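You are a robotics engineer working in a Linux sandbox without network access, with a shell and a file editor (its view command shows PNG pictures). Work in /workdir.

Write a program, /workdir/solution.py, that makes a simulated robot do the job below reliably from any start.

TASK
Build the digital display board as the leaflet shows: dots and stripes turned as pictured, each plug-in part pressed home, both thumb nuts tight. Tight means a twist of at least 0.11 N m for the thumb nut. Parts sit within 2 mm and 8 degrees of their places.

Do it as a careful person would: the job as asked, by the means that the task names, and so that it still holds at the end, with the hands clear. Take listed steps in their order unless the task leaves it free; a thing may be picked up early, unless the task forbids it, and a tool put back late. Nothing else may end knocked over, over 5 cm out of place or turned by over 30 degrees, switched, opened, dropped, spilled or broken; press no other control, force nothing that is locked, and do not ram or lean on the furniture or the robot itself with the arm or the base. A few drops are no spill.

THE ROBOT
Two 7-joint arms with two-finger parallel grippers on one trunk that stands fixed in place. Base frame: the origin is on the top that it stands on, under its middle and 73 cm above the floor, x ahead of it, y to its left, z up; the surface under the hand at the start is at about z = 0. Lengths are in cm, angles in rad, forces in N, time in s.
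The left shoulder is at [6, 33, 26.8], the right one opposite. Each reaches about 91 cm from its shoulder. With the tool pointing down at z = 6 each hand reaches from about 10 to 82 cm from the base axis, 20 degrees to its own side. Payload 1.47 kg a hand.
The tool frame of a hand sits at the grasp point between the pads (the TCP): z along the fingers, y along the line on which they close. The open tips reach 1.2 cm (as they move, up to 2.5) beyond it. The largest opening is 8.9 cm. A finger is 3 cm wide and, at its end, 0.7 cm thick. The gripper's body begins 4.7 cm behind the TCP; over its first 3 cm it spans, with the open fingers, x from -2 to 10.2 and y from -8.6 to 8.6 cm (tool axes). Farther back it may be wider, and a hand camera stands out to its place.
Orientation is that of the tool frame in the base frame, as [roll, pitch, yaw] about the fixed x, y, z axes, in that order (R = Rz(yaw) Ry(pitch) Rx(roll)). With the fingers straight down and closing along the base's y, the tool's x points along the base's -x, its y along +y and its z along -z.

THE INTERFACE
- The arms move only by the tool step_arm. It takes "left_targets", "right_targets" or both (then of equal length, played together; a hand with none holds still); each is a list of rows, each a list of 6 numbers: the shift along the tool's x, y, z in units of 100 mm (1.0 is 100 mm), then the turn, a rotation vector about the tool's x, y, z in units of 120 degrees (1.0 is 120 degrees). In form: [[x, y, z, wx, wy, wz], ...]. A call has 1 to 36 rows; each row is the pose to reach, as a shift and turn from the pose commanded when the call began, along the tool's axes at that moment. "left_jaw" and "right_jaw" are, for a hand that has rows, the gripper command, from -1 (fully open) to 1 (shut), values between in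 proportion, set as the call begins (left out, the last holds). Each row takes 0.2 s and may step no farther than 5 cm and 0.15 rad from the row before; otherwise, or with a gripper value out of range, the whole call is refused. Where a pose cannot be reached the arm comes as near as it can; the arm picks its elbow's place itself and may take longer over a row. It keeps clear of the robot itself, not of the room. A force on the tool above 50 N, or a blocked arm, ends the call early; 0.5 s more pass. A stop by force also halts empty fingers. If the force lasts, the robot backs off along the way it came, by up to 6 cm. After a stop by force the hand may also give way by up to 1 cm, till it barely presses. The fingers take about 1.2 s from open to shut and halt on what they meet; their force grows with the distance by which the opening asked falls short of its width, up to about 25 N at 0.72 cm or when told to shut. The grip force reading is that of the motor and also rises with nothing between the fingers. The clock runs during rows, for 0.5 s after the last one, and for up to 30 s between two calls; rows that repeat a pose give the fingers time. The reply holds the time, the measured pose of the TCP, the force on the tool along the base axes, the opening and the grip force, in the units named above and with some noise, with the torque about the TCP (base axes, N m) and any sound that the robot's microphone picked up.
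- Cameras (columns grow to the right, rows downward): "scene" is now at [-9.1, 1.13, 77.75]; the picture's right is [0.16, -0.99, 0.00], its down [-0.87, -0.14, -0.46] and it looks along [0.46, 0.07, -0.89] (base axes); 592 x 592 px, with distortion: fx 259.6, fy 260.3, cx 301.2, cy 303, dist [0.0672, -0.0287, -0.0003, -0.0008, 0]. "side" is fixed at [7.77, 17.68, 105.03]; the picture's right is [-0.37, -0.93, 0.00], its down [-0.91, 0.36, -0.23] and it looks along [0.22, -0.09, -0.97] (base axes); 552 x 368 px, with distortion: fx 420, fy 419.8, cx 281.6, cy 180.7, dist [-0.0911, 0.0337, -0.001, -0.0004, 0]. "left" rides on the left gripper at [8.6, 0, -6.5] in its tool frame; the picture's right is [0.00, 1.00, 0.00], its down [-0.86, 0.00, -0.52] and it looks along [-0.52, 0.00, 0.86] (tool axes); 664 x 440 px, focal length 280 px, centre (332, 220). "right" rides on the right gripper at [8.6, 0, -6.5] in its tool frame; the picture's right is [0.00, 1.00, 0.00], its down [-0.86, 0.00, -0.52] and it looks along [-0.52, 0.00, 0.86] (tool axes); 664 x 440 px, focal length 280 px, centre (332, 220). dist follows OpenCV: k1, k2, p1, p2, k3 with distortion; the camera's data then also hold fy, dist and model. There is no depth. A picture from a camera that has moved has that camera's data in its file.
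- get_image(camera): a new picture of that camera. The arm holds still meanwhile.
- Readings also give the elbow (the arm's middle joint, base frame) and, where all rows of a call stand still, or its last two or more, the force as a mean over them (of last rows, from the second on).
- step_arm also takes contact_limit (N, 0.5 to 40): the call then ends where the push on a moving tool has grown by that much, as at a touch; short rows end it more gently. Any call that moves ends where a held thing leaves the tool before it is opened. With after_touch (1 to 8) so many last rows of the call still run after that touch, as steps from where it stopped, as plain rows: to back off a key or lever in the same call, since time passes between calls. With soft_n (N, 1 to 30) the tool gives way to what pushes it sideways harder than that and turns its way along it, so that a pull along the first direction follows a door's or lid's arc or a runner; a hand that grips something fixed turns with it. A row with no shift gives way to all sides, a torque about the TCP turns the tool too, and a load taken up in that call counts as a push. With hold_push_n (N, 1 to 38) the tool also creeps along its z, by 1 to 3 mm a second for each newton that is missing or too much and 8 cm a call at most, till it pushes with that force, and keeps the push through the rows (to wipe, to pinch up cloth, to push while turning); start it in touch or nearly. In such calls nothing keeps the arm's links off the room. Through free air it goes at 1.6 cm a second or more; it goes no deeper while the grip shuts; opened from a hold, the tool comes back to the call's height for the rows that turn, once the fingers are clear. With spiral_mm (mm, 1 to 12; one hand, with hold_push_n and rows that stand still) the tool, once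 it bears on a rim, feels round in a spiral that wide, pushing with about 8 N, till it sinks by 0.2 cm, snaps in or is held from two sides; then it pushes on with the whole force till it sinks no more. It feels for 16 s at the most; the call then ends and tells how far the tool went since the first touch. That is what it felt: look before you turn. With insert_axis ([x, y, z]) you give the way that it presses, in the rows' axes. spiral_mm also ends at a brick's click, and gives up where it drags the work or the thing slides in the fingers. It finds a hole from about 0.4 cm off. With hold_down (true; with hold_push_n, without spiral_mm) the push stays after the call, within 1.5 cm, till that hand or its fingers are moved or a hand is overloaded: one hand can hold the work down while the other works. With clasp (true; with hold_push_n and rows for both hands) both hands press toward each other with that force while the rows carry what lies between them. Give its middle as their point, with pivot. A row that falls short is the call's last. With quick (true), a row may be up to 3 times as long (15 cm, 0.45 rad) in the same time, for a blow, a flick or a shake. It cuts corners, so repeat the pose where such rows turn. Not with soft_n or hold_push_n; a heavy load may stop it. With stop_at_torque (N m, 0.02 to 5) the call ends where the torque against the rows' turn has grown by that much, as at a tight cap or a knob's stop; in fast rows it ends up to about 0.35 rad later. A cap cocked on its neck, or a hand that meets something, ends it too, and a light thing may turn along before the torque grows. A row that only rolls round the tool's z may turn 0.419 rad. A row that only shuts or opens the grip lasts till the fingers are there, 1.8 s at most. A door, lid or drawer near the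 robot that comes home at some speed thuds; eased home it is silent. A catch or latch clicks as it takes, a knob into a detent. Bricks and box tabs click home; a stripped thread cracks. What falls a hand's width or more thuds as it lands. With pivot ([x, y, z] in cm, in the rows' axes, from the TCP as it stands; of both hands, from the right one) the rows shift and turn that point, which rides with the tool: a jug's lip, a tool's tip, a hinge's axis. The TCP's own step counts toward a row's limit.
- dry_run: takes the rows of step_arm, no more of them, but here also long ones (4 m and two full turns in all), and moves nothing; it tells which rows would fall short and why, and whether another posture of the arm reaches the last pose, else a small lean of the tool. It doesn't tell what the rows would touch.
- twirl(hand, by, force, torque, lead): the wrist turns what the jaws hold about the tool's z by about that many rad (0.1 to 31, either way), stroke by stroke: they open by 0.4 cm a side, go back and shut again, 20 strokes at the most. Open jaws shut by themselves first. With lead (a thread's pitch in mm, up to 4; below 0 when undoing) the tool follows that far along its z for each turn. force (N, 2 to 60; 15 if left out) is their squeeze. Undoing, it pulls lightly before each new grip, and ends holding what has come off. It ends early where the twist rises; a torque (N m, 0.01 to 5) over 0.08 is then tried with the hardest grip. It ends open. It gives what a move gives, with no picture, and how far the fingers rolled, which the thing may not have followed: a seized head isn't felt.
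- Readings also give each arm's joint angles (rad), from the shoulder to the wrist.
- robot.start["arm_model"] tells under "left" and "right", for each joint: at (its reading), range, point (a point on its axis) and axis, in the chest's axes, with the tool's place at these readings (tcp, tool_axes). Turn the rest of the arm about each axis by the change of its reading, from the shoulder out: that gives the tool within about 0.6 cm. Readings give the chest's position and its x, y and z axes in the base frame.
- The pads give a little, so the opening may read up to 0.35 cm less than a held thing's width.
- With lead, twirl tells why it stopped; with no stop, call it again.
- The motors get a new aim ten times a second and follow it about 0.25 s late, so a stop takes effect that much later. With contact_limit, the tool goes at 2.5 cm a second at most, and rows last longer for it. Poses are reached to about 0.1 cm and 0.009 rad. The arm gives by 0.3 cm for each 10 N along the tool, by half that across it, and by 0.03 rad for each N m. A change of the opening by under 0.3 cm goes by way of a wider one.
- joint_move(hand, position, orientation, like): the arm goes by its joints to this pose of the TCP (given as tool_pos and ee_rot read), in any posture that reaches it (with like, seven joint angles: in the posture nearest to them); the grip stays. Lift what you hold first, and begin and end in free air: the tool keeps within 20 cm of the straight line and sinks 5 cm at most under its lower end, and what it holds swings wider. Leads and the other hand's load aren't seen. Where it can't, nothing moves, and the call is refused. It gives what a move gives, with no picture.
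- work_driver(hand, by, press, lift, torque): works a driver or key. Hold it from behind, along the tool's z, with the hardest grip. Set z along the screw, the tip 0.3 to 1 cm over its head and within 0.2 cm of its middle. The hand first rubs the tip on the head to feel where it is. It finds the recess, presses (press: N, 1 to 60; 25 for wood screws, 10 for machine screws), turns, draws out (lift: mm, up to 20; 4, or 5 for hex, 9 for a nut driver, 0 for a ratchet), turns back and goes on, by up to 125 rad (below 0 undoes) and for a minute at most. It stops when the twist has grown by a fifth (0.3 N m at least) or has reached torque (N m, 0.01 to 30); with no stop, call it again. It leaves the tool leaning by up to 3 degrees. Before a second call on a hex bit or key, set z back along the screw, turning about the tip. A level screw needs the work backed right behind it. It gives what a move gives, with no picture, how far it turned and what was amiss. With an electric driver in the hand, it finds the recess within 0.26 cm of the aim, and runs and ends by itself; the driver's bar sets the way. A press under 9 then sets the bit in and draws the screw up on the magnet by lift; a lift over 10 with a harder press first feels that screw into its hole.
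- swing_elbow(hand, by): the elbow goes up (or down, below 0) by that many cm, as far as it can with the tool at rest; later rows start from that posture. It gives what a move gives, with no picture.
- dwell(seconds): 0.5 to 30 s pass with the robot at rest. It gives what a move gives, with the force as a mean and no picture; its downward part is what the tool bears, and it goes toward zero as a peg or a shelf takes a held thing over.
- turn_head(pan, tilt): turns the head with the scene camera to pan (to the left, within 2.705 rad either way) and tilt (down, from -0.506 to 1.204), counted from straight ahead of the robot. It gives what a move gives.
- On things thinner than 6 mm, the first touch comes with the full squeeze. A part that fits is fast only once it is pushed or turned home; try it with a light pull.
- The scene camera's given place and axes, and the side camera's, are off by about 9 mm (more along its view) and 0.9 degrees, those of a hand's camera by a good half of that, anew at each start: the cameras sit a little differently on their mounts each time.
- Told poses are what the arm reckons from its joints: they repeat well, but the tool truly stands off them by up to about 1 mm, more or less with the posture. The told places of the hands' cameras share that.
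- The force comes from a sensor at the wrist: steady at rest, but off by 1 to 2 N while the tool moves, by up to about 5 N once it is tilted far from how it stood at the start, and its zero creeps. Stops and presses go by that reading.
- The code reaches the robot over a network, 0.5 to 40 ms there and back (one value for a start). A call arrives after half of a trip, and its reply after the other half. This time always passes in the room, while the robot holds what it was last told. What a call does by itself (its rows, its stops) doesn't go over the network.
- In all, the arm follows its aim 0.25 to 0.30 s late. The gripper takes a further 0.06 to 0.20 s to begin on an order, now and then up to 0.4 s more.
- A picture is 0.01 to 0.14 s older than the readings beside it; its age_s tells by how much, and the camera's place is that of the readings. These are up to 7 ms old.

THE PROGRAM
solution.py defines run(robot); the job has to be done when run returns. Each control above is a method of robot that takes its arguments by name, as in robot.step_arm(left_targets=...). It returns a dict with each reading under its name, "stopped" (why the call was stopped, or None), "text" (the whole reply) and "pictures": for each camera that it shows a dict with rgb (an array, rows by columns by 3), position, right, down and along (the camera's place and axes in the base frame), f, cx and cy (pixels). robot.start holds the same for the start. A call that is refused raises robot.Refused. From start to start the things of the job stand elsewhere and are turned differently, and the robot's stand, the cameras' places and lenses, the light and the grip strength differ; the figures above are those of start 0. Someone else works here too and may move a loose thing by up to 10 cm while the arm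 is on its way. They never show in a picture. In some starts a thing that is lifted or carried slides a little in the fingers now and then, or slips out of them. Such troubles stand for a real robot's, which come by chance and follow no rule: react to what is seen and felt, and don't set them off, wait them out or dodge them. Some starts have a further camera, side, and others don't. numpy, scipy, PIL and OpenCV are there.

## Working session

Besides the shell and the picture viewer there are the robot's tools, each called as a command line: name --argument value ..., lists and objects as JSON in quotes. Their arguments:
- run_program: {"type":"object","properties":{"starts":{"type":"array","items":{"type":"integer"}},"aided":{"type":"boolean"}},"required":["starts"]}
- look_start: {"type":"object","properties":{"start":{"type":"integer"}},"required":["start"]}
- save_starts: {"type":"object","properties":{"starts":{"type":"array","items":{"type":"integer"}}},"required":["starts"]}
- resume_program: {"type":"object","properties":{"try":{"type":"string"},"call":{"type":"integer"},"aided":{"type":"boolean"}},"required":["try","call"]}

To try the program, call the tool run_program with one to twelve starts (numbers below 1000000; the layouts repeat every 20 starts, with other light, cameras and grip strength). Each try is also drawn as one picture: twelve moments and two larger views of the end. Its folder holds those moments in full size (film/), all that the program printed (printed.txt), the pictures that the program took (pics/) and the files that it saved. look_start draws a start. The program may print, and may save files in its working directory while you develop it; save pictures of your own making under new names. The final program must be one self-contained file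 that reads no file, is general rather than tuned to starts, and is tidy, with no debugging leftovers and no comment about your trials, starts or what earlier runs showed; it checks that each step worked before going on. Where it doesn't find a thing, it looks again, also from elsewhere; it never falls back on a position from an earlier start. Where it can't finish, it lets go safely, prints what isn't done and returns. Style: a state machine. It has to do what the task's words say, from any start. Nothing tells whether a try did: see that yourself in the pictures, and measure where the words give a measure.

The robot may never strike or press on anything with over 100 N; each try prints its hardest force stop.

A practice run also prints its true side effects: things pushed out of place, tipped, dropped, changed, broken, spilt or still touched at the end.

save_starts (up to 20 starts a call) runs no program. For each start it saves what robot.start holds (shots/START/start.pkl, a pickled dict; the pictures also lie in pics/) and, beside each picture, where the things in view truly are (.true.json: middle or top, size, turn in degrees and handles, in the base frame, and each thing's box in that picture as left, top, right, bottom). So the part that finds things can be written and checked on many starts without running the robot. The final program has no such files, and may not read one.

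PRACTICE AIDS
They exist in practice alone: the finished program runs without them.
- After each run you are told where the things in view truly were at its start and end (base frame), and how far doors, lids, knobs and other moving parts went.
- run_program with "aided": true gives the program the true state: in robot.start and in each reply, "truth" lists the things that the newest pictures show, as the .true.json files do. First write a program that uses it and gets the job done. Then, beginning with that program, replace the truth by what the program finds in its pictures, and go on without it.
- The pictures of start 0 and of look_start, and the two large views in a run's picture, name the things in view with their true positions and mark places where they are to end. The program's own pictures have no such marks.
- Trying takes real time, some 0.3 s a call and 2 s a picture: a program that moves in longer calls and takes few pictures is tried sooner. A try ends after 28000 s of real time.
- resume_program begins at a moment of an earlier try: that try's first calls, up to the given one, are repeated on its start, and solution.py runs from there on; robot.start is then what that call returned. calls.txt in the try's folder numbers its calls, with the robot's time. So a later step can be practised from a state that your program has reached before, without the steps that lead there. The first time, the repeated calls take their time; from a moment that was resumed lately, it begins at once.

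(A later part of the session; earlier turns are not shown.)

run_program --starts '[600,601,602,603,604,605,606,607,608,609,610,611]'

```text
start 600: the program ran to its end; ended at 1695 s after 844 calls; force stops 0; side effects: none; picture: runs/049_start600/film.png
truly, at the start (base frame, cm): coin cell middle [29.8, -28.6, 2.0], turned -90.0 degrees; white spacer middle [18.3, 11.7, 0.9], turned -7.0 degrees; white spacer middle [11.2, -3.2, 0.9], turned -91.0 degrees; red window pane middle [38.8, -23.2, 2.1], turned -90.0 degrees; digit module middle [40.1, 38.7, 0.7], turned 132.0 degrees; digit module middle [30.6, 32.3, 1.8], turned 131.0 degrees; digit module middle [31.3, 44.1, 0.7], turned 129.0 degrees; digit module middle [22.3, 16.5, 0.7], turned 103.0 degrees; colon module middle [46.2, 40.4, 0.7], turned 153.0 degrees; long chip middle [19.3, 21.4, 0.5], turned -153.0 degrees; short chip middle [44.6, 12.5, 0.5], turned 86.0 degrees; blue capacitor middle [25.1, 36.6, 0.7], turned -178.0 degrees; brown capacitor middle [23.9, 9.3, 0.5], turned 118.0 degrees; orange relay middle [31.7, 37.8, 1.0], turned 57.0 degrees; buzzer module middle [45.2, 5.3, 0.8], turned -37.0 degrees; white fuse middle [29.7, -23.7, 2.0], turned -90.0 degrees
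truly, at the end (base frame, cm): coin cell middle [28.7, -1.2, 2.6], turned -90.0 degrees; white spacer middle [36.3, 10.1, 2.4], turned -179.0 degrees; white spacer middle [36.2, -5.7, 2.4], turned -179.0 degrees; red window pane middle [36.3, 2.3, 3.4], turned -90.0 degrees; digit module middle [36.3, -2.9, 2.4], turned -90.0 degrees; digit module middle [36.3, 0.0, 2.4], turned -90.0 degrees; digit module middle [36.3, 4.4, 2.4], turned -90.0 degrees; digit module middle [36.3, 7.4, 2.4], turned -90.0 degrees; colon module middle [36.3, 2.2, 2.4], turned -90.0 degrees; long chip middle [31.8, 7.5, 2.2], turned -90.0 degrees; short chip middle [31.8, 2.7, 2.1], turned -90.0 degrees; blue capacitor middle [31.8, -1.2, 3.0], turned -90.0 degrees; brown capacitor middle [31.8, -4.5, 2.7], turned -90.0 degrees; orange relay middle [28.7, 9.0, 2.7], turned 90.0 degrees; buzzer module middle [28.7, 5.6, 2.4], turned 90.0 degrees; white fuse middle [28.7, 2.2, 2.4], turned -90.0 degrees
buzzer: the pins point the wrong way for this grip
The board is built.
t 1695.1 pics 165 cpu 134 MB 398

start 601: the program ran to its end; ended at 2578 s after 1375 calls; force stops 0; side effects: none; picture: runs/049_start601/film.png
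truly, at the start (base frame, cm): coin cell middle [24.8, -33.6, 2.0], turned -90.0 degrees; white spacer middle [26.0, -38.9, 0.9], turned -79.0 degrees; white spacer middle [29.4, -42.0, 0.9], turned 77.0 degrees; red window pane middle [33.8, -28.3, 2.1], turned -90.0 degrees; digit module middle [34.1, 33.9, 0.7], turned 66.0 degrees; digit module middle [40.3, 33.0, 0.7], turned -16.0 degrees; digit module middle [40.5, -4.2, 0.7], turned -143.0 degrees; digit module middle [20.7, 24.7, 0.8], turned 116.0 degrees; colon module middle [23.4, 10.5, 0.7], turned -121.0 degrees; long chip middle [35.5, 11.7, 0.8], turned -37.0 degrees; short chip middle [17.5, -8.7, 0.5], turned 46.0 degrees; blue capacitor middle [17.3, 10.0, 0.6], turned 128.0 degrees; brown capacitor middle [14.5, 20.2, 0.5], turned -10.0 degrees; orange relay middle [43.6, 21.7, 1.0], turned 55.0 degrees; buzzer module middle [18.5, 16.6, 0.8], turned 12.0 degrees; white fuse middle [24.7, -28.7, 2.0], turned -90.0 degrees
truly, at the end (base frame, cm): coin cell middle [23.7, -6.2, 2.6], turned -90.0 degrees; white spacer middle [31.3, -10.6, 2.4], turned 88.0 degrees; white spacer middle [31.3, 5.2, 2.4], turned -93.0 degrees; red window pane middle [31.3, -2.7, 3.4], turned -90.0 degrees; digit module middle [31.3, -5.0, 2.4], turned -90.0 degrees; digit module middle [31.3, -0.6, 2.4], turned -90.0 degrees; digit module middle [31.3, 2.3, 2.4], turned -90.0 degrees; digit module middle [31.3, -7.8, 2.4], turned -90.0 degrees; colon module middle [31.3, -2.8, 2.4], turned 90.0 degrees; long chip middle [26.8, 2.4, 2.2], turned -90.0 degrees; short chip middle [26.8, -2.4, 2.1], turned -90.0 degrees; blue capacitor middle [26.8, -6.2, 3.0], turned -90.0 degrees; brown capacitor middle [26.8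, -9.6, 2.7], turned -85.0 degrees; orange relay middle [23.7, 4.0, 2.7], turned -90.0 degrees; buzzer module middle [23.7, 0.7, 2.4], turned 90.0 degrees; white fuse middle [23.7, -2.9, 2.4], turned 90.0 degrees
brown capacitor: the pins point the wrong way for this grip
brown capacitor: the pins point the wrong way for this grip
brown capacitor: the pins point the wrong way for this grip
buzzer: the pins point the wrong way for this grip
buzzer: the pins point the wrong way for this grip
yellow cap: the left arm finds no free way to [ 17.2 -18.3   7.7]
The board is built.
t 2577.6 pics 219 cpu 236 MB 402

start 602: the program ran to its end; ended at 2408 s after 1283 calls; force stops 0; side effects: none; picture: runs/049_start602/film.png
truly, at the start (base frame, cm): coin cell middle [19.8, -38.6, 2.0], turned -90.0 degrees; white spacer middle [33.5, -9.0, 0.9], turned -105.0 degrees; white spacer middle [33.6, -20.2, 0.9], turned -118.0 degrees; red window pane middle [28.8, -33.2, 2.1], turned -90.0 degrees; digit module middle [11.8, 13.6, 0.7], turned -40.0 degrees; digit module middle [32.7, 10.0, 0.9], turned -173.0 degrees; digit module middle [23.8, 14.2, 1.8], turned -176.0 degrees; digit module middle [30.5, 29.4, 0.7], turned 174.0 degrees; colon module middle [17.5, 32.2, 0.7], turned -112.0 degrees; long chip middle [39.4, 18.7, 0.5], turned -15.0 degrees; short chip middle [13.3, 6.9, 0.5], turned -94.0 degrees; blue capacitor middle [25.0, 28.1, 0.7], turned 84.0 degrees; brown capacitor middle [19.0, -22.3, 0.5], turned 62.0 degrees; orange relay middle [14.3, 19.2, 0.8], turned 59.0 degrees; buzzer module middle [35.5, 4.1, 0.8], turned 94.0 degrees; white fuse middle [19.7, -33.7, 2.0], turned -90.0 degrees
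truly, at the end (base frame, cm): coin cell middle [18.7, -11.2, 2.6], turned 90.0 degrees; white spacer middle [26.3, 0.1, 2.4], turned 15.0 degrees; white spacer middle [26.3, -15.7, 2.4], turned 177.0 degrees; red window pane middle [26.3, -7.7, 3.4], turned -90.0 degrees; digit module middle [26.3, -9.9, 2.4], turned -90.0 degrees; digit module middle [26.3, -12.9, 2.4], turned -90.0 degrees; digit module middle [26.3, -2.7, 2.4], turned -91.0 degrees; digit module middle [26.3, -5.6, 2.4], turned -90.0 degrees; colon module middle [26.3, -7.8, 2.4], turned 90.0 degrees; long chip middle [21.8, -2.6, 2.2], turned -90.0 degrees; short chip middle [21.8, -7.4, 2.1], turned -90.0 degrees; blue capacitor middle [21.8, -11.2, 3.0], turned -91.0 degrees; brown capacitor middle [21.8, -14.6, 2.7], turned -89.0 degrees; orange relay middle [18.7, -1.0, 2.7], turned 90.0 degrees; buzzer module middle [18.7, -4.4, 2.4], turned -90.0 degrees; white fuse middle [18.7, -7.8, 2.4], turned 90.0 degrees
brown capacitor: the right arm finds no free way to [13.3 14.1  7.7]
brown capacitor: the right arm finds no free way to [ 8.4 11.6  6.1]
buzzer: the pins point the wrong way for this grip
The board is built.
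t 2407.8 pics 203 cpu 239 MB 400

start 603: the program ran to its end; ended at 1854 s after 949 calls; force stops 0; side effects: none; picture: runs/049_start603/film.png
truly, at the start (base frame, cm): coin cell middle [19.5, -40.9, 2.0], turned -93.0 degrees; white spacer middle [41.9, -26.2, 0.9], turned 58.0 degrees; white spacer middle [40.0, -31.4, 0.9], turned -131.0 degrees; red window pane middle [28.8, -36.0, 2.1], turned -93.0 degrees; digit module middle [28.1, 21.8, 1.8], turned -40.0 degrees; digit module middle [43.0, -0.4, 0.7], turned -9.0 degrees; digit module middle [21.4, 4.2, 0.7], turned 91.0 degrees; digit module middle [22.2, -4.5, 0.7], turned -155.0 degrees; colon module middle [43.3, 6.1, 0.7], turned -29.0 degrees; long chip middle [36.5, 36.1, 0.5], turned 41.0 degrees; short chip middle [13.2, 16.9, 0.5], turned -46.0 degrees; blue capacitor middle [24.1, 11.1, 0.6], turned 75.0 degrees; brown capacitor middle [42.9, 12.3, 0.5], turned 97.0 degrees; orange relay middle [22.9, 26.4, 1.0], turned 29.0 degrees; buzzer module middle [46.2, -18.1, 0.8], turned 142.0 degrees; white fuse middle [19.7, -36.0, 2.0], turned -93.0 degrees
truly, at the end (base frame, cm): coin cell middle [28.7, -11.3, 2.6], turned 90.0 degrees; white spacer middle [36.3, -15.7, 2.4], turned 56.0 degrees; white spacer middle [36.3, 0.2, 2.4], turned 66.0 degrees; red window pane middle [36.3, -7.8, 3.4], turned -90.0 degrees; digit module middle [36.3, -12.9, 2.4], turned -90.0 degrees; digit module middle [36.3, -2.7, 2.4], turned -90.0 degrees; digit module middle [36.3, -10.0, 2.4], turned -90.0 degrees; digit module middle [36.3, -5.6, 2.4], turned -90.0 degrees; colon module middle [36.3, -7.8, 2.4], turned -90.0 degrees; long chip middle [31.8, -2.6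, 2.2], turned -90.0 degrees; short chip middle [31.8, -7.3, 2.1], turned -90.0 degrees; blue capacitor middle [31.8, -11.2, 3.0], turned -90.0 degrees; brown capacitor middle [31.8, -14.5, 2.7], turned -91.0 degrees; orange relay middle [28.7, -1.0, 2.7], turned 90.0 degrees; buzzer module middle [28.7, -4.3, 2.4], turned -90.0 degrees; white fuse middle [28.7, -7.8, 2.4], turned 90.0 degrees
blue capacitor: the pins point the wrong way for this grip
red cap: the fingers met something on their way down
The board is built.
t 1854.5 pics 177 cpu 165 MB 406

start 604: the program ran to its end; ended at 1960 s after 982 calls; force stops 0; side effects: none; picture: runs/049_start604/film.png
truly, at the start (base frame, cm): coin cell middle [32.1, -34.5, 2.0], turned -89.0 degrees; white spacer middle [29.0, -41.8, 0.9], turned 47.0 degrees; white spacer middle [16.6, -2.1, 0.9], turned -39.0 degrees; red window pane middle [41.0, -28.9, 2.1], turned -89.0 degrees; digit module middle [24.3, 15.9, 0.9], turned -163.0 degrees; digit module middle [43.8, 18.9, 0.7], turned -71.0 degrees; digit module middle [40.3, 34.0, 0.7], turned -86.0 degrees; digit module middle [20.5, 9.8, 0.7], turned -114.0 degrees; colon module middle [34.3, 32.4, 0.5], turned 73.0 degrees; long chip middle [46.6, 11.1, 0.5], turned -157.0 degrees; short chip middle [44.2, 27.4, 0.5], turned -108.0 degrees; blue capacitor middle [30.3, 36.6, 0.6], turned 62.0 degrees; brown capacitor middle [47.8, -12.3, 0.5], turned -67.0 degrees; orange relay middle [29.7, 11.9, 1.0], turned 179.0 degrees; buzzer module middle [27.5, 32.3, 0.6], turned -120.0 degrees; white fuse middle [31.9, -29.6, 2.0], turned -89.0 degrees
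truly, at the end (base frame, cm): coin cell middle [28.7, -6.2, 2.6], turned 90.0 degrees; white spacer middle [36.3, -10.7, 2.4], turned 60.0 degrees; red window pane middle [36.3, -2.7, 3.4], turned -90.0 degrees; digit module middle [36.3, -7.8, 2.4], turned -90.0 degrees; digit module middle [36.3, -5.0, 2.4], turned -91.0 degrees; digit module middle [36.3, -0.6, 2.4], turned -90.0 degrees; digit module middle [36.3, 2.3, 2.4], turned -91.0 degrees; colon module middle [36.3, -2.8, 2.4], turned 90.0 degrees; long chip middle [31.8, 2.4, 2.2], turned -90.0 degrees; short chip middle [31.8, -2.4, 2.1], turned -90.0 degrees; blue capacitor middle [31.8, -6.2, 3.0], turned -90.0 degrees; brown capacitor middle [31.8, -9.6, 2.7], turned -89.0 degrees; orange relay middle [28.7, 4.0, 2.7], turned 90.0 degrees; buzzer module middle [28.7, 0.6, 2.4], turned -89.0 degrees; white fuse middle [28.7, -2.9, 2.4], turned 90.0 degrees; red button cap middle [28.7, -8.8, 2.5], turned -7.0 degrees
brown capacitor: the fingers met something on their way down
brown capacitor: the fingers met something on their way down
brown capacitor: the fingers met something on their way down
The board is built.
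t 1960.2 pics 185 cpu 201 MB 399

start 605: the program ran to its end; ended at 1788 s after 881 calls; force stops 0; side effects: none; picture: runs/049_start605/film.png
truly, at the start (base frame, cm): coin cell middle [22.6, -29.4, 2.0], turned -69.0 degrees; white spacer middle [18.1, -36.8, 0.9], turned -73.0 degrees; white spacer middle [48.0, 3.1, 0.9], turned 129.0 degrees; red window pane middle [29.2, -21.2, 2.1], turned -69.0 degrees; digit module middle [43.6, 20.0, 0.7], turned 5.0 degrees; digit module middle [29.1, 43.2, 0.7], turned 87.0 degrees; digit module middle [43.3, 33.8, 0.7], turned -101.0 degrees; digit module middle [31.4, 16.5, 0.7], turned -107.0 degrees; colon module middle [21.5, 27.5, 0.7], turned -127.0 degrees; long chip middle [23.0, 6.4, 0.5], turned -21.0 degrees; short chip middle [44.1, 29.0, 0.5], turned 158.0 degrees; blue capacitor middle [27.1, 25.8, 1.4], turned -101.0 degrees; brown capacitor middle [44.8, 43.0, 0.5], turned -25.0 degrees; orange relay middle [41.3, 15.4, 1.0], turned -16.0 degrees; buzzer module middle [42.6, -2.5, 0.8], turned -96.0 degrees; white fuse middle [20.8, -24.8, 2.0], turned -69.0 degrees
truly, at the end (base frame, cm): coin cell middle [28.7, -1.2, 2.6], turned 90.0 degrees; white spacer middle [36.3, 10.1, 2.4], turned -113.0 degrees; white spacer middle [36.4, -5.7, 2.4], turned 69.0 degrees; red window pane middle [36.3, 2.2, 3.4], turned 90.0 degrees; digit module middle [36.3, 4.4, 2.4], turned -90.0 degrees; digit module middle [36.3, 7.3, 2.4], turned -90.0 degrees; digit module middle [36.3, 0.0, 2.4], turned -90.0 degrees; digit module middle [36.3, -2.9, 2.4], turned -90.0 degrees; colon module middle [36.3, 2.2, 2.4], turned 90.0 degrees; long chip middle [31.8, 7.4, 2.2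], turned -90.0 degrees; short chip middle [31.8, 2.6, 2.1], turned -90.0 degrees; blue capacitor middle [31.8, -1.2, 3.0], turned -90.0 degrees; brown capacitor middle [31.8, -4.6, 2.7], turned -89.0 degrees; orange relay middle [28.7, 9.0, 2.7], turned 90.0 degrees; buzzer module middle [28.7, 5.6, 2.4], turned -92.0 degrees; white fuse middle [28.7, 2.1, 2.4], turned -90.0 degrees
buzzer: the pins point the wrong way for this grip
right spacer: no spacer is in sight
The board is built.
t 1788.1 pics 178 cpu 158 MB 405

start 606: the program ran to its end; ended at 1601 s after 805 calls; force stops 0; side effects: none; picture: runs/049_start606/film.png
truly, at the start (base frame, cm): coin cell middle [29.8, -33.6, 2.0], turned -90.0 degrees; white spacer middle [43.3, 9.0, 0.9], turned 133.0 degrees; white spacer middle [13.9, -10.0, 0.9], turned 32.0 degrees; red window pane middle [38.8, -28.2, 2.1], turned -90.0 degrees; digit module middle [22.2, 12.5, 0.7], turned -121.0 degrees; digit module middle [23.6, 21.4, 0.7], turned 125.0 degrees; digit module middle [38.5, 35.2, 0.7], turned -8.0 degrees; digit module middle [28.0, -15.5, 0.7], turned 74.0 degrees; colon module middle [43.6, 24.8, 0.7], turned -50.0 degrees; long chip middle [46.9, -0.4, 0.5], turned -134.0 degrees; short chip middle [21.4, 0.3, 0.5], turned -93.0 degrees; blue capacitor middle [45.2, 30.4, 0.6], turned 48.0 degrees; brown capacitor middle [25.9, 26.9, 0.5], turned 158.0 degrees; orange relay middle [34.4, 33.7, 1.0], turned -178.0 degrees; buzzer module middle [45.4, 4.8, 0.8], turned -146.0 degrees; white fuse middle [29.7, -28.7, 2.0], turned -90.0 degrees
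truly, at the end (base frame, cm): coin cell middle [28.7, -6.2, 2.6], turned 90.0 degrees; white spacer middle [36.3, 5.1, 2.4], turned -45.0 degrees; white spacer middle [36.3, -10.7, 2.4], turned 48.0 degrees; red window pane middle [36.3, -2.8, 3.4], turned -90.0 degrees; digit module middle [36.3, -0.6, 2.4], turned -90.0 degrees; digit module middle [36.3, -7.8, 2.4], turned -90.0 degrees; digit module middle [36.3, -5.0, 2.4], turned -90.0 degrees; digit module middle [36.3, 2.3, 2.4], turned -90.0 degrees; colon module middle [36.3, -2.7, 2.4], turned 90.0 degrees; long chip middle [31.8, 2.4, 2.2], turned -90.0 degrees; short chip middle [31.8, -2.4, 2.1], turned -90.0 degrees; blue capacitor middle [31.8, -6.2, 3.0], turned -91.0 degrees; brown capacitor middle [31.8, -9.6, 2.7], turned -87.0 degrees; orange relay middle [28.7, 4.0, 2.7], turned 90.0 degrees; buzzer module middle [28.7, 0.6, 2.4], turned 90.0 degrees; white fuse middle [28.7, -2.9, 2.4], turned 90.0 degrees
buzzer: the pins point the wrong way for this grip
The board is built.
t 1601.0 pics 161 cpu 133 MB 399

start 607: the program ran to its end; ended at 3067 s after 1585 calls; force stops 0; side effects: none; picture: runs/049_start607/film.png
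truly, at the start (base frame, cm): coin cell middle [23.7, -41.9, 2.0], turned -89.0 degrees; white spacer middle [35.2, -13.9, 0.9], turned 10.0 degrees; white spacer middle [6.9, -8.7, 0.9], turned -138.0 degrees; red window pane middle [32.6, -36.4, 2.1], turned -89.0 degrees; digit module middle [33.8, 13.5, 0.7], turned 98.0 degrees; digit module middle [17.0, 5.5, 0.7], turned -70.0 degrees; digit module middle [34.4, 21.5, 0.7], turned -37.0 degrees; digit module middle [16.0, 11.2, 0.7], turned -173.0 degrees; colon module middle [28.9, 7.1, 0.7], turned 94.0 degrees; long chip middle [7.5, 15.1, 0.5], turned 107.0 degrees; short chip middle [13.6, 26.1, 0.5], turned -12.0 degrees; blue capacitor middle [32.9, 6.7, 0.7], turned -76.0 degrees; brown capacitor middle [34.9, -20.4, 0.5], turned 106.0 degrees; orange relay middle [19.6, 25.4, 2.0], turned -158.0 degrees; buzzer module middle [21.3, -19.7, 0.8], turned 22.0 degrees; white fuse middle [23.6, -37.0, 2.0], turned -89.0 degrees
truly, at the end (base frame, cm): coin cell middle [18.7, -11.3, 2.6], turned 90.0 degrees; white spacer middle [26.3, 0.2, 2.4], turned 83.0 degrees; white spacer middle [26.3, -15.6, 2.4], turned -174.0 degrees; red window pane middle [26.3, -7.6, 3.4], turned -90.0 degrees; digit module middle [26.3, -9.9, 2.4], turned -90.0 degrees; digit module middle [26.3, -12.8, 2.4], turned -90.0 degrees; digit module middle [26.3, -5.5, 2.4], turned -90.0 degrees; digit module middle [26.3, -2.6, 2.4], turned -90.0 degrees; colon module middle [26.3, -7.7, 2.4], turned -91.0 degrees; long chip middle [21.8, -2.5, 2.1], turned -90.0 degrees; short chip middle [21.8, -7.4, 2.2], turned -90.0 degrees; blue capacitor middle [21.8, -11.1, 3.0], turned -90.0 degrees; brown capacitor middle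 [21.8, -14.6, 2.7], turned -92.0 degrees; orange relay middle [18.7, -0.9, 2.7], turned 90.0 degrees; buzzer module middle [18.7, -4.4, 2.4], turned 90.0 degrees; white fuse middle [18.7, -7.8, 2.4], turned 90.0 degrees
long chip: the right arm finds no free way to [14.5 19.6  7.6]
short chip: the left arm finds no free way to [17.4 24.3  7.8]
blue capacitor: the pins point the wrong way for this grip
blue capacitor: the left arm finds no free way to [22.5 32.9  7.7]
blue capacitor: the pins point the wrong way for this grip
buzzer: the pins point the wrong way for this grip
right spacer: the right arm finds no free way to [  2.4 -14.4   7.3]
The board is built.
t 3067.1 pics 241 cpu 350 MB 400

start 608: the program ran to its end; ended at 1887 s after 964 calls; force stops 0; side effects: none; picture: runs/049_start608/film.png
truly, at the start (base frame, cm): coin cell middle [29.0, -32.7, 2.0], turned -91.0 degrees; white spacer middle [23.0, -12.7, 0.9], turned 95.0 degrees; white spacer middle [19.5, -27.0, 0.9], turned 170.0 degrees; red window pane middle [38.1, -27.5, 2.1], turned -91.0 degrees; digit module middle [29.8, 35.7, 0.7], turned 21.0 degrees; digit module middle [45.8, 34.4, 0.7], turned -178.0 degrees; digit module middle [33.5, 11.7, 0.9], turned 112.0 degrees; digit module middle [43.4, 13.0, 0.7], turned -16.0 degrees; colon module middle [22.3, 0.2, 0.7], turned -79.0 degrees; long chip middle [24.8, 13.6, 0.5], turned -87.0 degrees; short chip middle [44.4, 18.6, 0.5], turned 90.0 degrees; blue capacitor middle [38.7, 34.5, 0.7], turned -121.0 degrees; brown capacitor middle [23.6, 9.8, 0.5], turned 10.0 degrees; orange relay middle [22.1, 30.0, 1.0], turned -9.0 degrees; buzzer module middle [42.0, -6.6, 0.8], turned 110.0 degrees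; white fuse middle [29.0, -27.8, 2.0], turned -91.0 degrees
truly, at the end (base frame, cm): coin cell middle [28.7, -6.2, 2.6], turned -90.0 degrees; white spacer middle [36.3, 5.2, 2.4], turned -115.0 degrees; white spacer middle [36.3, -10.6, 2.4], turned 17.0 degrees; red window pane middle [36.3, -2.7, 3.4], turned -90.0 degrees; digit module middle [36.3, -4.9, 2.4], turned -90.0 degrees; digit module middle [36.3, -0.5, 2.4], turned -90.0 degrees; digit module middle [36.3, -7.8, 2.4], turned -90.0 degrees; digit module middle [36.3, 2.4, 2.4], turned -90.0 degrees; colon module middle [36.3, -2.7, 2.4], turned -90.0 degrees; long chip middle [31.8, 2.4, 2.2], turned -90.0 degrees; short chip middle [31.8, -2.4, 2.1], turned -90.0 degrees; blue capacitor middle [31.8, -6.2, 3.0], turned -90.0 degrees; brown capacitor middle [31.8, -9.5, 2.7], turned -91.0 degrees; orange relay middle [28.7, 4.0, 2.7], turned -90.0 degrees; buzzer module middle [28.7, 0.6, 2.4], turned -90.0 degrees; white fuse middle [28.7, -2.9, 2.4], turned -90.0 degrees
short chip: the fingers shut to 0.0 cm instead of 1.0
buzzer: the pins point the wrong way for this grip
The board is built.
t 1887.0 pics 178 cpu 162 MB 402

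start 609: the program ran to its end; ended at 2757 s after 1352 calls; force stops 0; side effects: none; picture: runs/049_start609/film.png
truly, at the start (base frame, cm): coin cell middle [20.9, -34.0, 2.0], turned -93.0 degrees; white spacer middle [37.4, 10.8, 0.9], turned -37.0 degrees; white spacer middle [16.4, -5.4, 0.9], turned 61.0 degrees; red window pane middle [30.2, -29.1, 2.1], turned -93.0 degrees; digit module middle [17.8, 22.2, 0.7], turned 6.0 degrees; digit module middle [20.1, 28.0, 0.7], turned -102.0 degrees; digit module middle [40.8, 24.1, 0.7], turned 13.0 degrees; digit module middle [27.4, 29.4, 1.8], turned -24.0 degrees; colon module middle [39.2, 17.6, 0.7], turned -52.0 degrees; long chip middle [17.1, 8.9, 0.5], turned 5.0 degrees; short chip middle [19.1, -1.8, 0.5], turned -22.0 degrees; blue capacitor middle [34.6, 39.7, 0.7], turned -151.0 degrees; brown capacitor middle [38.4, -2.8, 0.5], turned -90.0 degrees; orange relay middle [24.6, 36.5, 1.0], turned -69.0 degrees; buzzer module middle [28.3, 13.5, 1.8], turned -70.0 degrees; white fuse middle [21.1, -29.1, 2.0], turned -93.0 degrees
truly, at the end (base frame, cm): coin cell middle [23.7, -6.2, 2.6], turned 90.0 degrees; white spacer middle [31.3, -10.6, 2.4], turned -45.0 degrees; white spacer middle [31.3, 5.1, 2.4], turned -9.0 degrees; red window pane middle [31.3, -2.7, 3.4], turned -90.0 degrees; digit module middle [31.3, -4.9, 2.4], turned -90.0 degrees; digit module middle [31.3, -7.8, 2.4], turned -90.0 degrees; digit module middle [31.3, 2.4, 2.4], turned -90.0 degrees; digit module middle [31.3, -0.5, 2.4], turned -90.0 degrees; colon module middle [31.3, -2.7, 2.4], turned 90.0 degrees; long chip middle [26.8, 2.5, 2.2], turned -90.0 degrees; short chip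 middle [26.8, -2.3, 2.1], turned -90.0 degrees; blue capacitor middle [26.8, -6.1, 3.0], turned -91.0 degrees; brown capacitor middle [26.8, -9.5, 2.7], turned -90.0 degrees; orange relay middle [23.7, 4.1, 2.7], turned 90.0 degrees; buzzer module middle [23.7, 0.7, 2.4], turned -90.0 degrees; white fuse middle [23.7, -2.9, 2.4], turned 90.0 degrees
brown capacitor: the left arm finds no free way to [12.8 15.1  7.3]
brown capacitor: the pins point the wrong way for this grip
buzzer: the pins point the wrong way for this grip
buzzer: the pins point the wrong way for this grip
The board is built.
t 2756.7 pics 221 cpu 288 MB 400

start 610: the program ran to its end; ended at 1759 s after 877 calls; force stops 0; side effects: none; picture: runs/049_start610/film.png
truly, at the start (base frame, cm): coin cell middle [31.3, -35.0, 2.0], turned -105.0 degrees; white spacer middle [17.3, -40.3, 0.9], turned 75.0 degrees; white spacer middle [18.7, -6.9, 0.9], turned 10.0 degrees; red window pane middle [41.4, -32.2, 2.1], turned -105.0 degrees; digit module middle [43.7, -7.0, 0.7], turned -176.0 degrees; digit module middle [33.8, 5.1, 0.7], turned 106.0 degrees; digit module middle [44.4, 14.6, 0.7], turned -56.0 degrees; digit module middle [44.9, 30.4, 0.7], turned -165.0 degrees; colon module middle [46.5, 24.9, 0.7], turned 109.0 degrees; long chip middle [33.2, 32.4, 0.5], turned -46.0 degrees; short chip middle [12.8, 7.1, 0.5], turned 103.0 degrees; blue capacitor middle [26.0, 29.1, 0.6], turned 108.0 degrees; brown capacitor middle [27.3, 25.4, 1.0], turned 119.0 degrees; orange relay middle [24.0, -8.6, 1.0], turned 54.0 degrees; buzzer module middle [19.9, 7.0, 0.8], turned 101.0 degrees; white fuse middle [32.5, -30.3, 2.0], turned -105.0 degrees
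truly, at the end (base frame, cm): coin cell middle [28.7, -11.2, 2.6], turned 90.0 degrees; white spacer middle [36.4, -15.6, 2.4], turned -112.0 degrees; red window pane middle [36.3, -7.7, 3.4], turned -90.0 degrees; digit module middle [36.3, -5.6, 2.4], turned -90.0 degrees; digit module middle [36.3, -2.6, 2.4], turned -90.0 degrees; digit module middle [36.3, -12.9, 2.4], turned -90.0 degrees; digit module middle [36.3, -9.9, 2.4], turned -90.0 degrees; colon module middle [36.3, -7.7, 2.4], turned -90.0 degrees; long chip middle [31.8, -2.6, 2.2], turned -90.0 degrees; short chip middle [31.8, -7.4, 2.1], turned -90.0 degrees; blue capacitor middle [31.8, -11.2, 3.0], turned -90.0 degrees; brown capacitor middle [31.8, -14.5, 2.7], turned -89.0 degrees; orange relay middle [28.7, -1.0, 2.7], turned -90.0 degrees; buzzer module middle [28.7, -4.4, 2.4], turned 90.0 degrees; white fuse middle [28.7, -7.8, 2.4], turned 90.0 degrees; red button cap middle [28.7, -13.8, 2.5], turned 69.0 degrees
buzzer: the pins point the wrong way for this grip
The board is built.
t 1759.1 pics 178 cpu 163 MB 398

start 611: the program ran to its end; ended at 1778 s after 916 calls; force stops 0; side effects: none; picture: runs/049_start611/film.png
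truly, at the start (base frame, cm): coin cell middle [29.8, -28.6, 2.0], turned -90.0 degrees; white spacer middle [38.6, -36.2, 0.9], turned -125.0 degrees; white spacer middle [48.0, -19.4, 0.9], turned -173.0 degrees; red window pane middle [38.8, -23.3, 2.1], turned -90.0 degrees; digit module middle [21.6, 31.5, 0.7], turned -99.0 degrees; digit module middle [25.1, 37.7, 0.7], turned 6.0 degrees; digit module middle [23.1, 0.3, 0.7], turned 47.0 degrees; digit module middle [43.2, 16.2, 0.7], turned -13.0 degrees; colon module middle [24.0, 10.1, 0.7], turned -125.0 degrees; long chip middle [14.7, 20.8, 0.5], turned 81.0 degrees; short chip middle [43.4, 24.6, 0.5], turned 99.0 degrees; blue capacitor middle [37.3, 33.9, 2.5], turned 83.0 degrees; brown capacitor middle [30.5, 27.7, 1.9], turned 165.0 degrees; orange relay middle [43.4, 31.7, 1.0], turned 110.0 degrees; buzzer module middle [42.8, 41.4, 0.8], turned 109.0 degrees; white fuse middle [29.7, -23.7, 2.0], turned -90.0 degrees
truly, at the end (base frame, cm): coin cell middle [28.7, -1.3, 2.5], turned -90.0 degrees; white spacer middle [36.3, -5.6, 2.4], turned -105.0 degrees; white spacer middle [36.3, 10.2, 2.4], turned 113.0 degrees; red window pane middle [36.3, 2.3, 3.4], turned -90.0 degrees; digit module middle [36.3, -2.9, 2.4], turned -90.0 degrees; digit module middle [36.3, 0.1, 2.4], turned -90.0 degrees; digit module middle [36.3, 7.3, 2.4], turned -90.0 degrees; digit module middle [36.3, 4.4, 2.4], turned -90.0 degrees; colon module middle [36.3, 2.2, 2.4], turned -90.0 degrees; long chip middle [31.8, 7.4, 2.2], turned -90.0 degrees; short chip middle [31.8, 2.7, 2.1], turned -90.0 degrees; blue capacitor middle [31.8, -1.2, 3.0], turned -90.0 degrees; brown capacitor middle [31.8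, -4.6, 2.7], turned -91.0 degrees; orange relay middle [28.7, 9.0, 2.7], turned -90.0 degrees; buzzer module middle [28.7, 5.6, 2.4], turned -88.0 degrees; white fuse middle [28.7, 2.1, 2.4], turned 90.0 degrees
buzzer: the pins point the wrong way for this grip
The board is built.
t 1778.0 pics 177 cpu 159 MB 408
```

```bash
cd /workdir; grep -n -E "SWING (0\.[2-9]|1\.|2\.)|leant|blocked|REFUSED" runs/049_*/log.txt | cut -c1-220 | head -20; for s in 600 601 602 603 604 605 606 607 608 609 610 611; do echo == $s; grep -n -E "tw " runs/049_start$s/log.txt | cut -c1-330 | tail -4; done
```

```text
runs/049_start602/log.txt:552:   #432 737 st l22 jaw=-1.0 p=[19.41,12.51,11.42] F=[0.2,-0.2,-0.2] w=8.88   SWING 0.29 [0.3, -1.16, 0.98, 3.0, 0.91, 1.07, 0.11] -> [0.527, -0.956, 0.733, 3.04, 0.623, 0.869, 0.325]
runs/049_start602/log.txt:553:   #433 743 st l21 jaw=-1.0 p=[19.67,14.68,7.38] F=[0.2,-0.2,0.2] w=8.88   SWING 0.41 [-0.01, -1.1, 1.16, 2.97, 1.08, 1.18, 2.26] -> [0.358, -0.721, 0.75, 3.025, 0.672, 0.815, 2.566]
runs/049_start602/log.txt:571:   #443 777 st l12 jaw=-1.0 p=[17.38,11.69,6.11] F=[0.0,-0.4,0.1] w=8.88   SWING 0.31 [0.16, -0.86, 1.16, 2.95, 1.03, 0.95, 1.94] -> [0.421, -0.613, 0.85, 2.993, 0.719, 0.721, 2.159]
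runs/049_start602/log.txt:589:   #457 799 st l13 jaw=-1.0 p=[19.59,14.65,6.12] F=[-0.2,-0.4,0.2] w=8.88   SWING 0.39 [0.1, -0.88, 1.1, 3.0, 1.01, 0.96, 2.34] -> [0.421, -0.634, 0.703, 3.049, 0.634, 0.707, 2.604]
runs/049_start607/log.txt:920:   REFUSED joint_move it found no way there; nothing moved [0.721, -0.681, 0.972, 2.967, -0.031, 1.145, 1.237] [0.81, -0.59, 1.25, 2.95, -0.23, 1.14, 1.9] [16.0, 18.4, 10.5]
runs/049_start609/log.txt:609:   REFUSED joint_move it found no way there; nothing moved [0.857, -0.754, 0.785, 2.964, 0.208, 1.044, 0.873] [0.9, -0.77, 1.2, 2.96, 0.06, 1.05, 1.57] [13.2, 15.9, 9.7]
runs/049_start609/log.txt:612:   REFUSED joint_move it found no way there; nothing moved [0.915, -0.927, 1.297, 2.915, 0.017, 1.051, 1.738] [0.94, -0.79, 1.6, 2.96, -0.09, 1.06, 2.26] [12.8, 15.1, 10.5]
== 600
1014:   #766 1440 tw l0 by=31 lea=0.7 tor=0.16 p=[36.19,10.21,6.08] F=[-0.1,0.7,0.4] w=2.59 the twist at the wrist rose to the torque asked for fingers rolled: 1.728 | strokes: 3 
1050:   #790 1549 tw l0 by=31 lea=0.7 tor=0.16 p=[36.23,-5.61,6.47] F=[-0.2,0.1,0.7] w=2.66  fingers rolled: 21.118 | strokes: 7 
1052:   #792 1609 tw l0 by=31 lea=0.7 tor=0.16 p=[36.19,-5.63,6.23] F=[-0.1,0.1,0.5] w=2.59  fingers rolled: 16.232 | strokes: 6 
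1054:   #794 1633 tw l0 by=31 lea=0.7 tor=0.16 p=[36.18,-5.6,6.2] F=[0.2,0.5,0.3] w=2.59 the twist at the wrist rose to the torque asked for fingers rolled: 1.065 | strokes: 2 
== 601
1659:   #1296 2306 tw l0 by=31 lea=0.7 tor=0.16 p=[31.28,5.01,6.14] F=[0.3,-1.8,-0.4] w=2.79 the twist at the wrist rose to the torque asked for fingers rolled: 4.765 | strokes: 4 
1695:   #1320 2410 tw l0 by=31 lea=0.7 tor=0.16 p=[31.24,-10.84,6.3] F=[0.8,-1.9,-0.4] w=2.79  fingers rolled: 18.5 | strokes: 7 
1697:   #1322 2470 tw l0 by=31 lea=0.7 tor=0.16 p=[31.32,-10.74,6.09] F=[1.0,-1.9,-0.2] w=2.6  fingers rolled: 15.708 | strokes: 6 
1699:   #1324 2504 tw l0 by=31 lea=0.7 tor=0.16 p=[31.32,-10.77,6.14] F=[0.9,-2.1,-0.4] w=2.6 the twist at the wrist rose to the torque asked for fingers rolled: 3.857 | strokes: 4 
== 602
1473:   #1162 2082 tw r0 by=31 lea=0.7 tor=0.16 p=[26.26,0.12,6.03] F=[0.5,0.7,0.2] w=2.8 the twist at the wrist rose to the torque asked for fingers rolled: 2.409 | strokes: 3 
1522:   #1199 2204 tw l0 by=31 lea=0.7 tor=0.16 p=[26.32,-15.61,6.36] F=[0.0,-0.1,0.1] w=2.76  fingers rolled: 20.246 | strokes: 7 
1524:   #1201 2265 tw l0 by=31 lea=0.7 tor=0.16 p=[26.29,-15.61,6.13] F=[0.1,-0.5,-0.1] w=2.72  fingers rolled: 15.708 | strokes: 6 
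1526:   #1203 2289 tw l0 by=31 lea=0.7 tor=0.16 p=[26.37,-15.7,6.19] F=[0.1,-0.3,-0.1] w=2.68 the twist at the wrist rose to the torque asked for fingers rolled: 1.449 | strokes: 3 
== 603
1150:   #868 1605 tw r0 by=31 lea=0.7 tor=0.16 p=[36.26,0.14,6.1] F=[0.2,-0.1,0.4] w=2.81 the twist at the wrist rose to the torque asked for fingers rolled: 3.875 | strokes: 4 
1188:   #894 1712 tw l0 by=31 lea=0.7 tor=0.16 p=[36.3,-15.67,6.46] F=[0.8,0.3,0.1] w=2.67  fingers rolled: 20.769 | strokes: 7 
1190:   #896 1774 tw l0 by=31 lea=0.7 tor=0.16 p=[36.29,-15.67,6.13] F=[0.6,0.3,0.5] w=2.61  fingers rolled: 15.708 | strokes: 6 
1192:   #898 1797 tw l0 by=31 lea=0.7 tor=0.16 p=[36.3,-15.63,6.14] F=[0.9,0.1,0.5] w=2.61 the twist at the wrist rose to the torque asked for fingers rolled: 1.1 | strokes: 3 
== 604
1212:   #908 1714 tw l0 by=31 lea=0.7 tor=0.16 p=[36.25,5.09,6.18] F=[-0.6,0.6,-0.3] w=2.6 the twist at the wrist rose to the torque asked for fingers rolled: 1.1 | strokes: 3 
1253:   #937 1825 tw l0 by=31 lea=0.7 tor=0.16 p=[36.2,-10.64,6.36] F=[-0.7,0.5,-0.1] w=2.79  fingers rolled: 21.118 | strokes: 7 
1255:   #939 1886 tw l0 by=31 lea=0.7 tor=0.16 p=[36.22,-10.68,6.15] F=[-0.9,0.8,-0.1] w=2.79  fingers rolled: 16.232 | strokes: 6 
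1257:   #941 1911 tw l0 by=31 lea=0.7 tor=0.16 p=[36.27,-10.62,6.24] F=[-0.9,0.7,-0.3] w=2.68 the twist at the wrist rose to the torque asked for fingers rolled: 1.1 | strokes: 3 
== 605
1044:   #785 1503 tw l0 by=31 lea=0.7 tor=0.16 p=[36.27,10.19,6.18] F=[1.0,0.8,0.9] w=2.61 the twist at the wrist rose to the torque asked for fingers rolled: 2.548 | strokes: 3 
1082:   #811 1619 tw l0 by=31 lea=0.7 tor=0.16 p=[36.26,-5.64,6.35] F=[0.8,0.7,0.5] w=2.77  fingers rolled: 20.769 | strokes: 7 
1084:   #813 1680 tw l0 by=31 lea=0.7 tor=0.16 p=[36.27,-5.7,6.16] F=[0.8,0.3,0.6] w=2.67  fingers rolled: 15.708 | strokes: 6 
1086:   #815 1705 tw l0 by=31 lea=0.7 tor=0.16 p=[36.28,-5.6,6.2] F=[0.8,0.7,0.6] w=2.61 the twist at the wrist rose to the torque asked for fingers rolled: 2.443 | strokes: 3 
== 606
980:   #732 1353 tw r0 by=31 lea=0.7 tor=0.16 p=[36.33,5.11,6.21] F=[0.6,0.2,0.4] w=2.66 the twist at the wrist rose to the torque asked for fingers rolled: 2.827 | strokes: 3 
1021:   #761 1469 tw l0 by=31 lea=0.7 tor=0.16 p=[36.27,-10.55,6.48] F=[0.3,-0.5,0.0] w=2.59  fingers rolled: 20.071 | strokes: 7 
1023:   #763 1529 tw l0 by=31 lea=0.7 tor=0.16 p=[36.3,-10.58,6.22] F=[0.4,-0.6,0.1] w=2.59  fingers rolled: 15.708 | strokes: 6 
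1025:   #765 1554 tw l0 by=31 lea=0.7 tor=0.16 p=[36.31,-10.61,6.19] F=[0.5,-0.8,0.0] w=2.59 the twist at the wrist rose to the torque asked for fingers rolled: 2.147 | strokes: 3 
== 607
1909:   #1492 2777 tw l0 by=31 lea=0.7 tor=0.16 p=[26.26,0.08,6.21] F=[0.6,-0.1,-0.4] w=2.61 the twist at the wrist rose to the torque asked for fingers rolled: 1.466 | strokes: 3 
1961:   #1532 2909 tw r0 by=31 lea=0.7 tor=0.16 p=[26.26,-15.7,6.25] F=[-0.3,0.0,-1.4] w=2.67  fingers rolled: 21.118 | strokes: 7 
1963:   #1534 2970 tw r0 by=31 lea=0.7 tor=0.16 p=[26.36,-15.68,6.11] F=[0.1,-0.2,-0.7] w=2.61  fingers rolled: 16.057 | strokes: 6 
1965:   #1536 2995 tw r0 by=31 lea=0.7 tor=0.16 p=[26.39,-15.62,6.2] F=[0.0,-0.2,-1.1] w=2.61 the twist at the wrist rose to the torque asked for fingers rolled: 1.047 | strokes: 2 
== 608
1150:   #871 1612 tw l0 by=31 lea=0.7 tor=0.16 p=[36.29,5.15,6.27] F=[0.4,-0.8,-0.6] w=2.6 the twist at the wrist rose to the torque asked for fingers rolled: 1.798 | strokes: 3 
1201:   #910 1738 tw r0 by=31 lea=0.7 tor=0.16 p=[36.33,-10.64,6.13] F=[-0.7,0.3,0.3] w=2.6  fingers rolled: 20.071 | strokes: 7 
1203:   #912 1800 tw r0 by=31 lea=0.7 tor=0.16 p=[36.28,-10.63,6.06] F=[-0.7,0.4,0.3] w=2.6  fingers rolled: 15.708 | strokes: 6 
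1205:   #914 1825 tw r0 by=31 lea=0.7 tor=0.16 p=[36.3,-10.65,6.18] F=[-0.8,0.3,0.6] w=2.6 the twist at the wrist rose to the torque asked for fingers rolled: 2.112 | strokes: 3 
== 609
1638:   #1257 2461 tw l0 by=31 lea=0.7 tor=0.16 p=[31.35,5.14,6.03] F=[-0.5,0.6,1.0] w=2.65 the twist at the wrist rose to the torque asked for fingers rolled: 9.861 | strokes: 8 
1676:   #1283 2570 tw r0 by=31 lea=0.7 tor=0.16 p=[31.35,-10.7,6.29] F=[-1.1,1.6,-0.9] w=2.59  fingers rolled: 16.057 | strokes: 6 
1678:   #1285 2631 tw r0 by=31 lea=0.7 tor=0.16 p=[31.35,-10.66,6.15] F=[-0.7,1.8,-1.2] w=2.59  fingers rolled: 15.882 | strokes: 6 
1680:   #1287 2668 tw r0 by=31 lea=0.7 tor=0.16 p=[31.35,-10.61,6.09] F=[-0.8,2.2,-0.9] w=2.59 the twist at the wrist rose to the torque asked for fingers rolled: 5.637 | strokes: 4 
== 610
1001:   #751 1426 tw l0 by=31 lea=0.7 tor=0.16 p=[36.26,0.16,6.17] F=[-0.2,-0.3,0.8] w=2.58 the twist at the wrist rose to the torque asked for fingers rolled: 2.548 | strokes: 3 
1066:   #804 1580 tw r0 by=31 lea=0.7 tor=0.16 p=[36.3,-15.59,6.29] F=[-0.5,0.0,0.2] w=2.58  fingers rolled: 16.232 | strokes: 6 
1068:   #806 1652 tw r0 by=31 lea=0.7 tor=0.16 p=[36.29,-15.69,6.25] F=[-0.8,-0.2,0.3] w=2.58  fingers rolled: 19.024 | strokes: 7 
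1070:   #808 1678 tw r0 by=31 lea=0.7 tor=0.16 p=[36.36,-15.65,6.15] F=[-0.6,-0.5,0.3] w=2.58 the twist at the wrist rose to the torque asked for fingers rolled: 2.566 | strokes: 3 
== 611
1084:   #815 1483 tw l0 by=31 lea=0.7 tor=0.16 p=[36.27,10.18,6.02] F=[-0.2,0.0,-0.3] w=2.6  fingers rolled: 15.708 | strokes: 6 
1086:   #817 1507 tw l0 by=31 lea=0.7 tor=0.16 p=[36.3,10.19,6.08] F=[-0.8,0.0,0.0] w=2.6 the twist at the wrist rose to the torque asked for fingers rolled: 1.484 | strokes: 3 
1126:   #845 1616 tw r0 by=31 lea=0.7 tor=0.16 p=[36.21,-5.71,6.27] F=[0.0,1.1,0.0] w=2.73  fingers rolled: 20.769 | strokes: 7 
1128:   #847 1695 tw r0 by=31 lea=0.7 tor=0.16 p=[36.28,-5.63,6.18] F=[0.0,1.4,0.6] w=2.6 the twist at the wrist rose to the torque asked for fingers rolled: 16.86 | strokes: 8 
```

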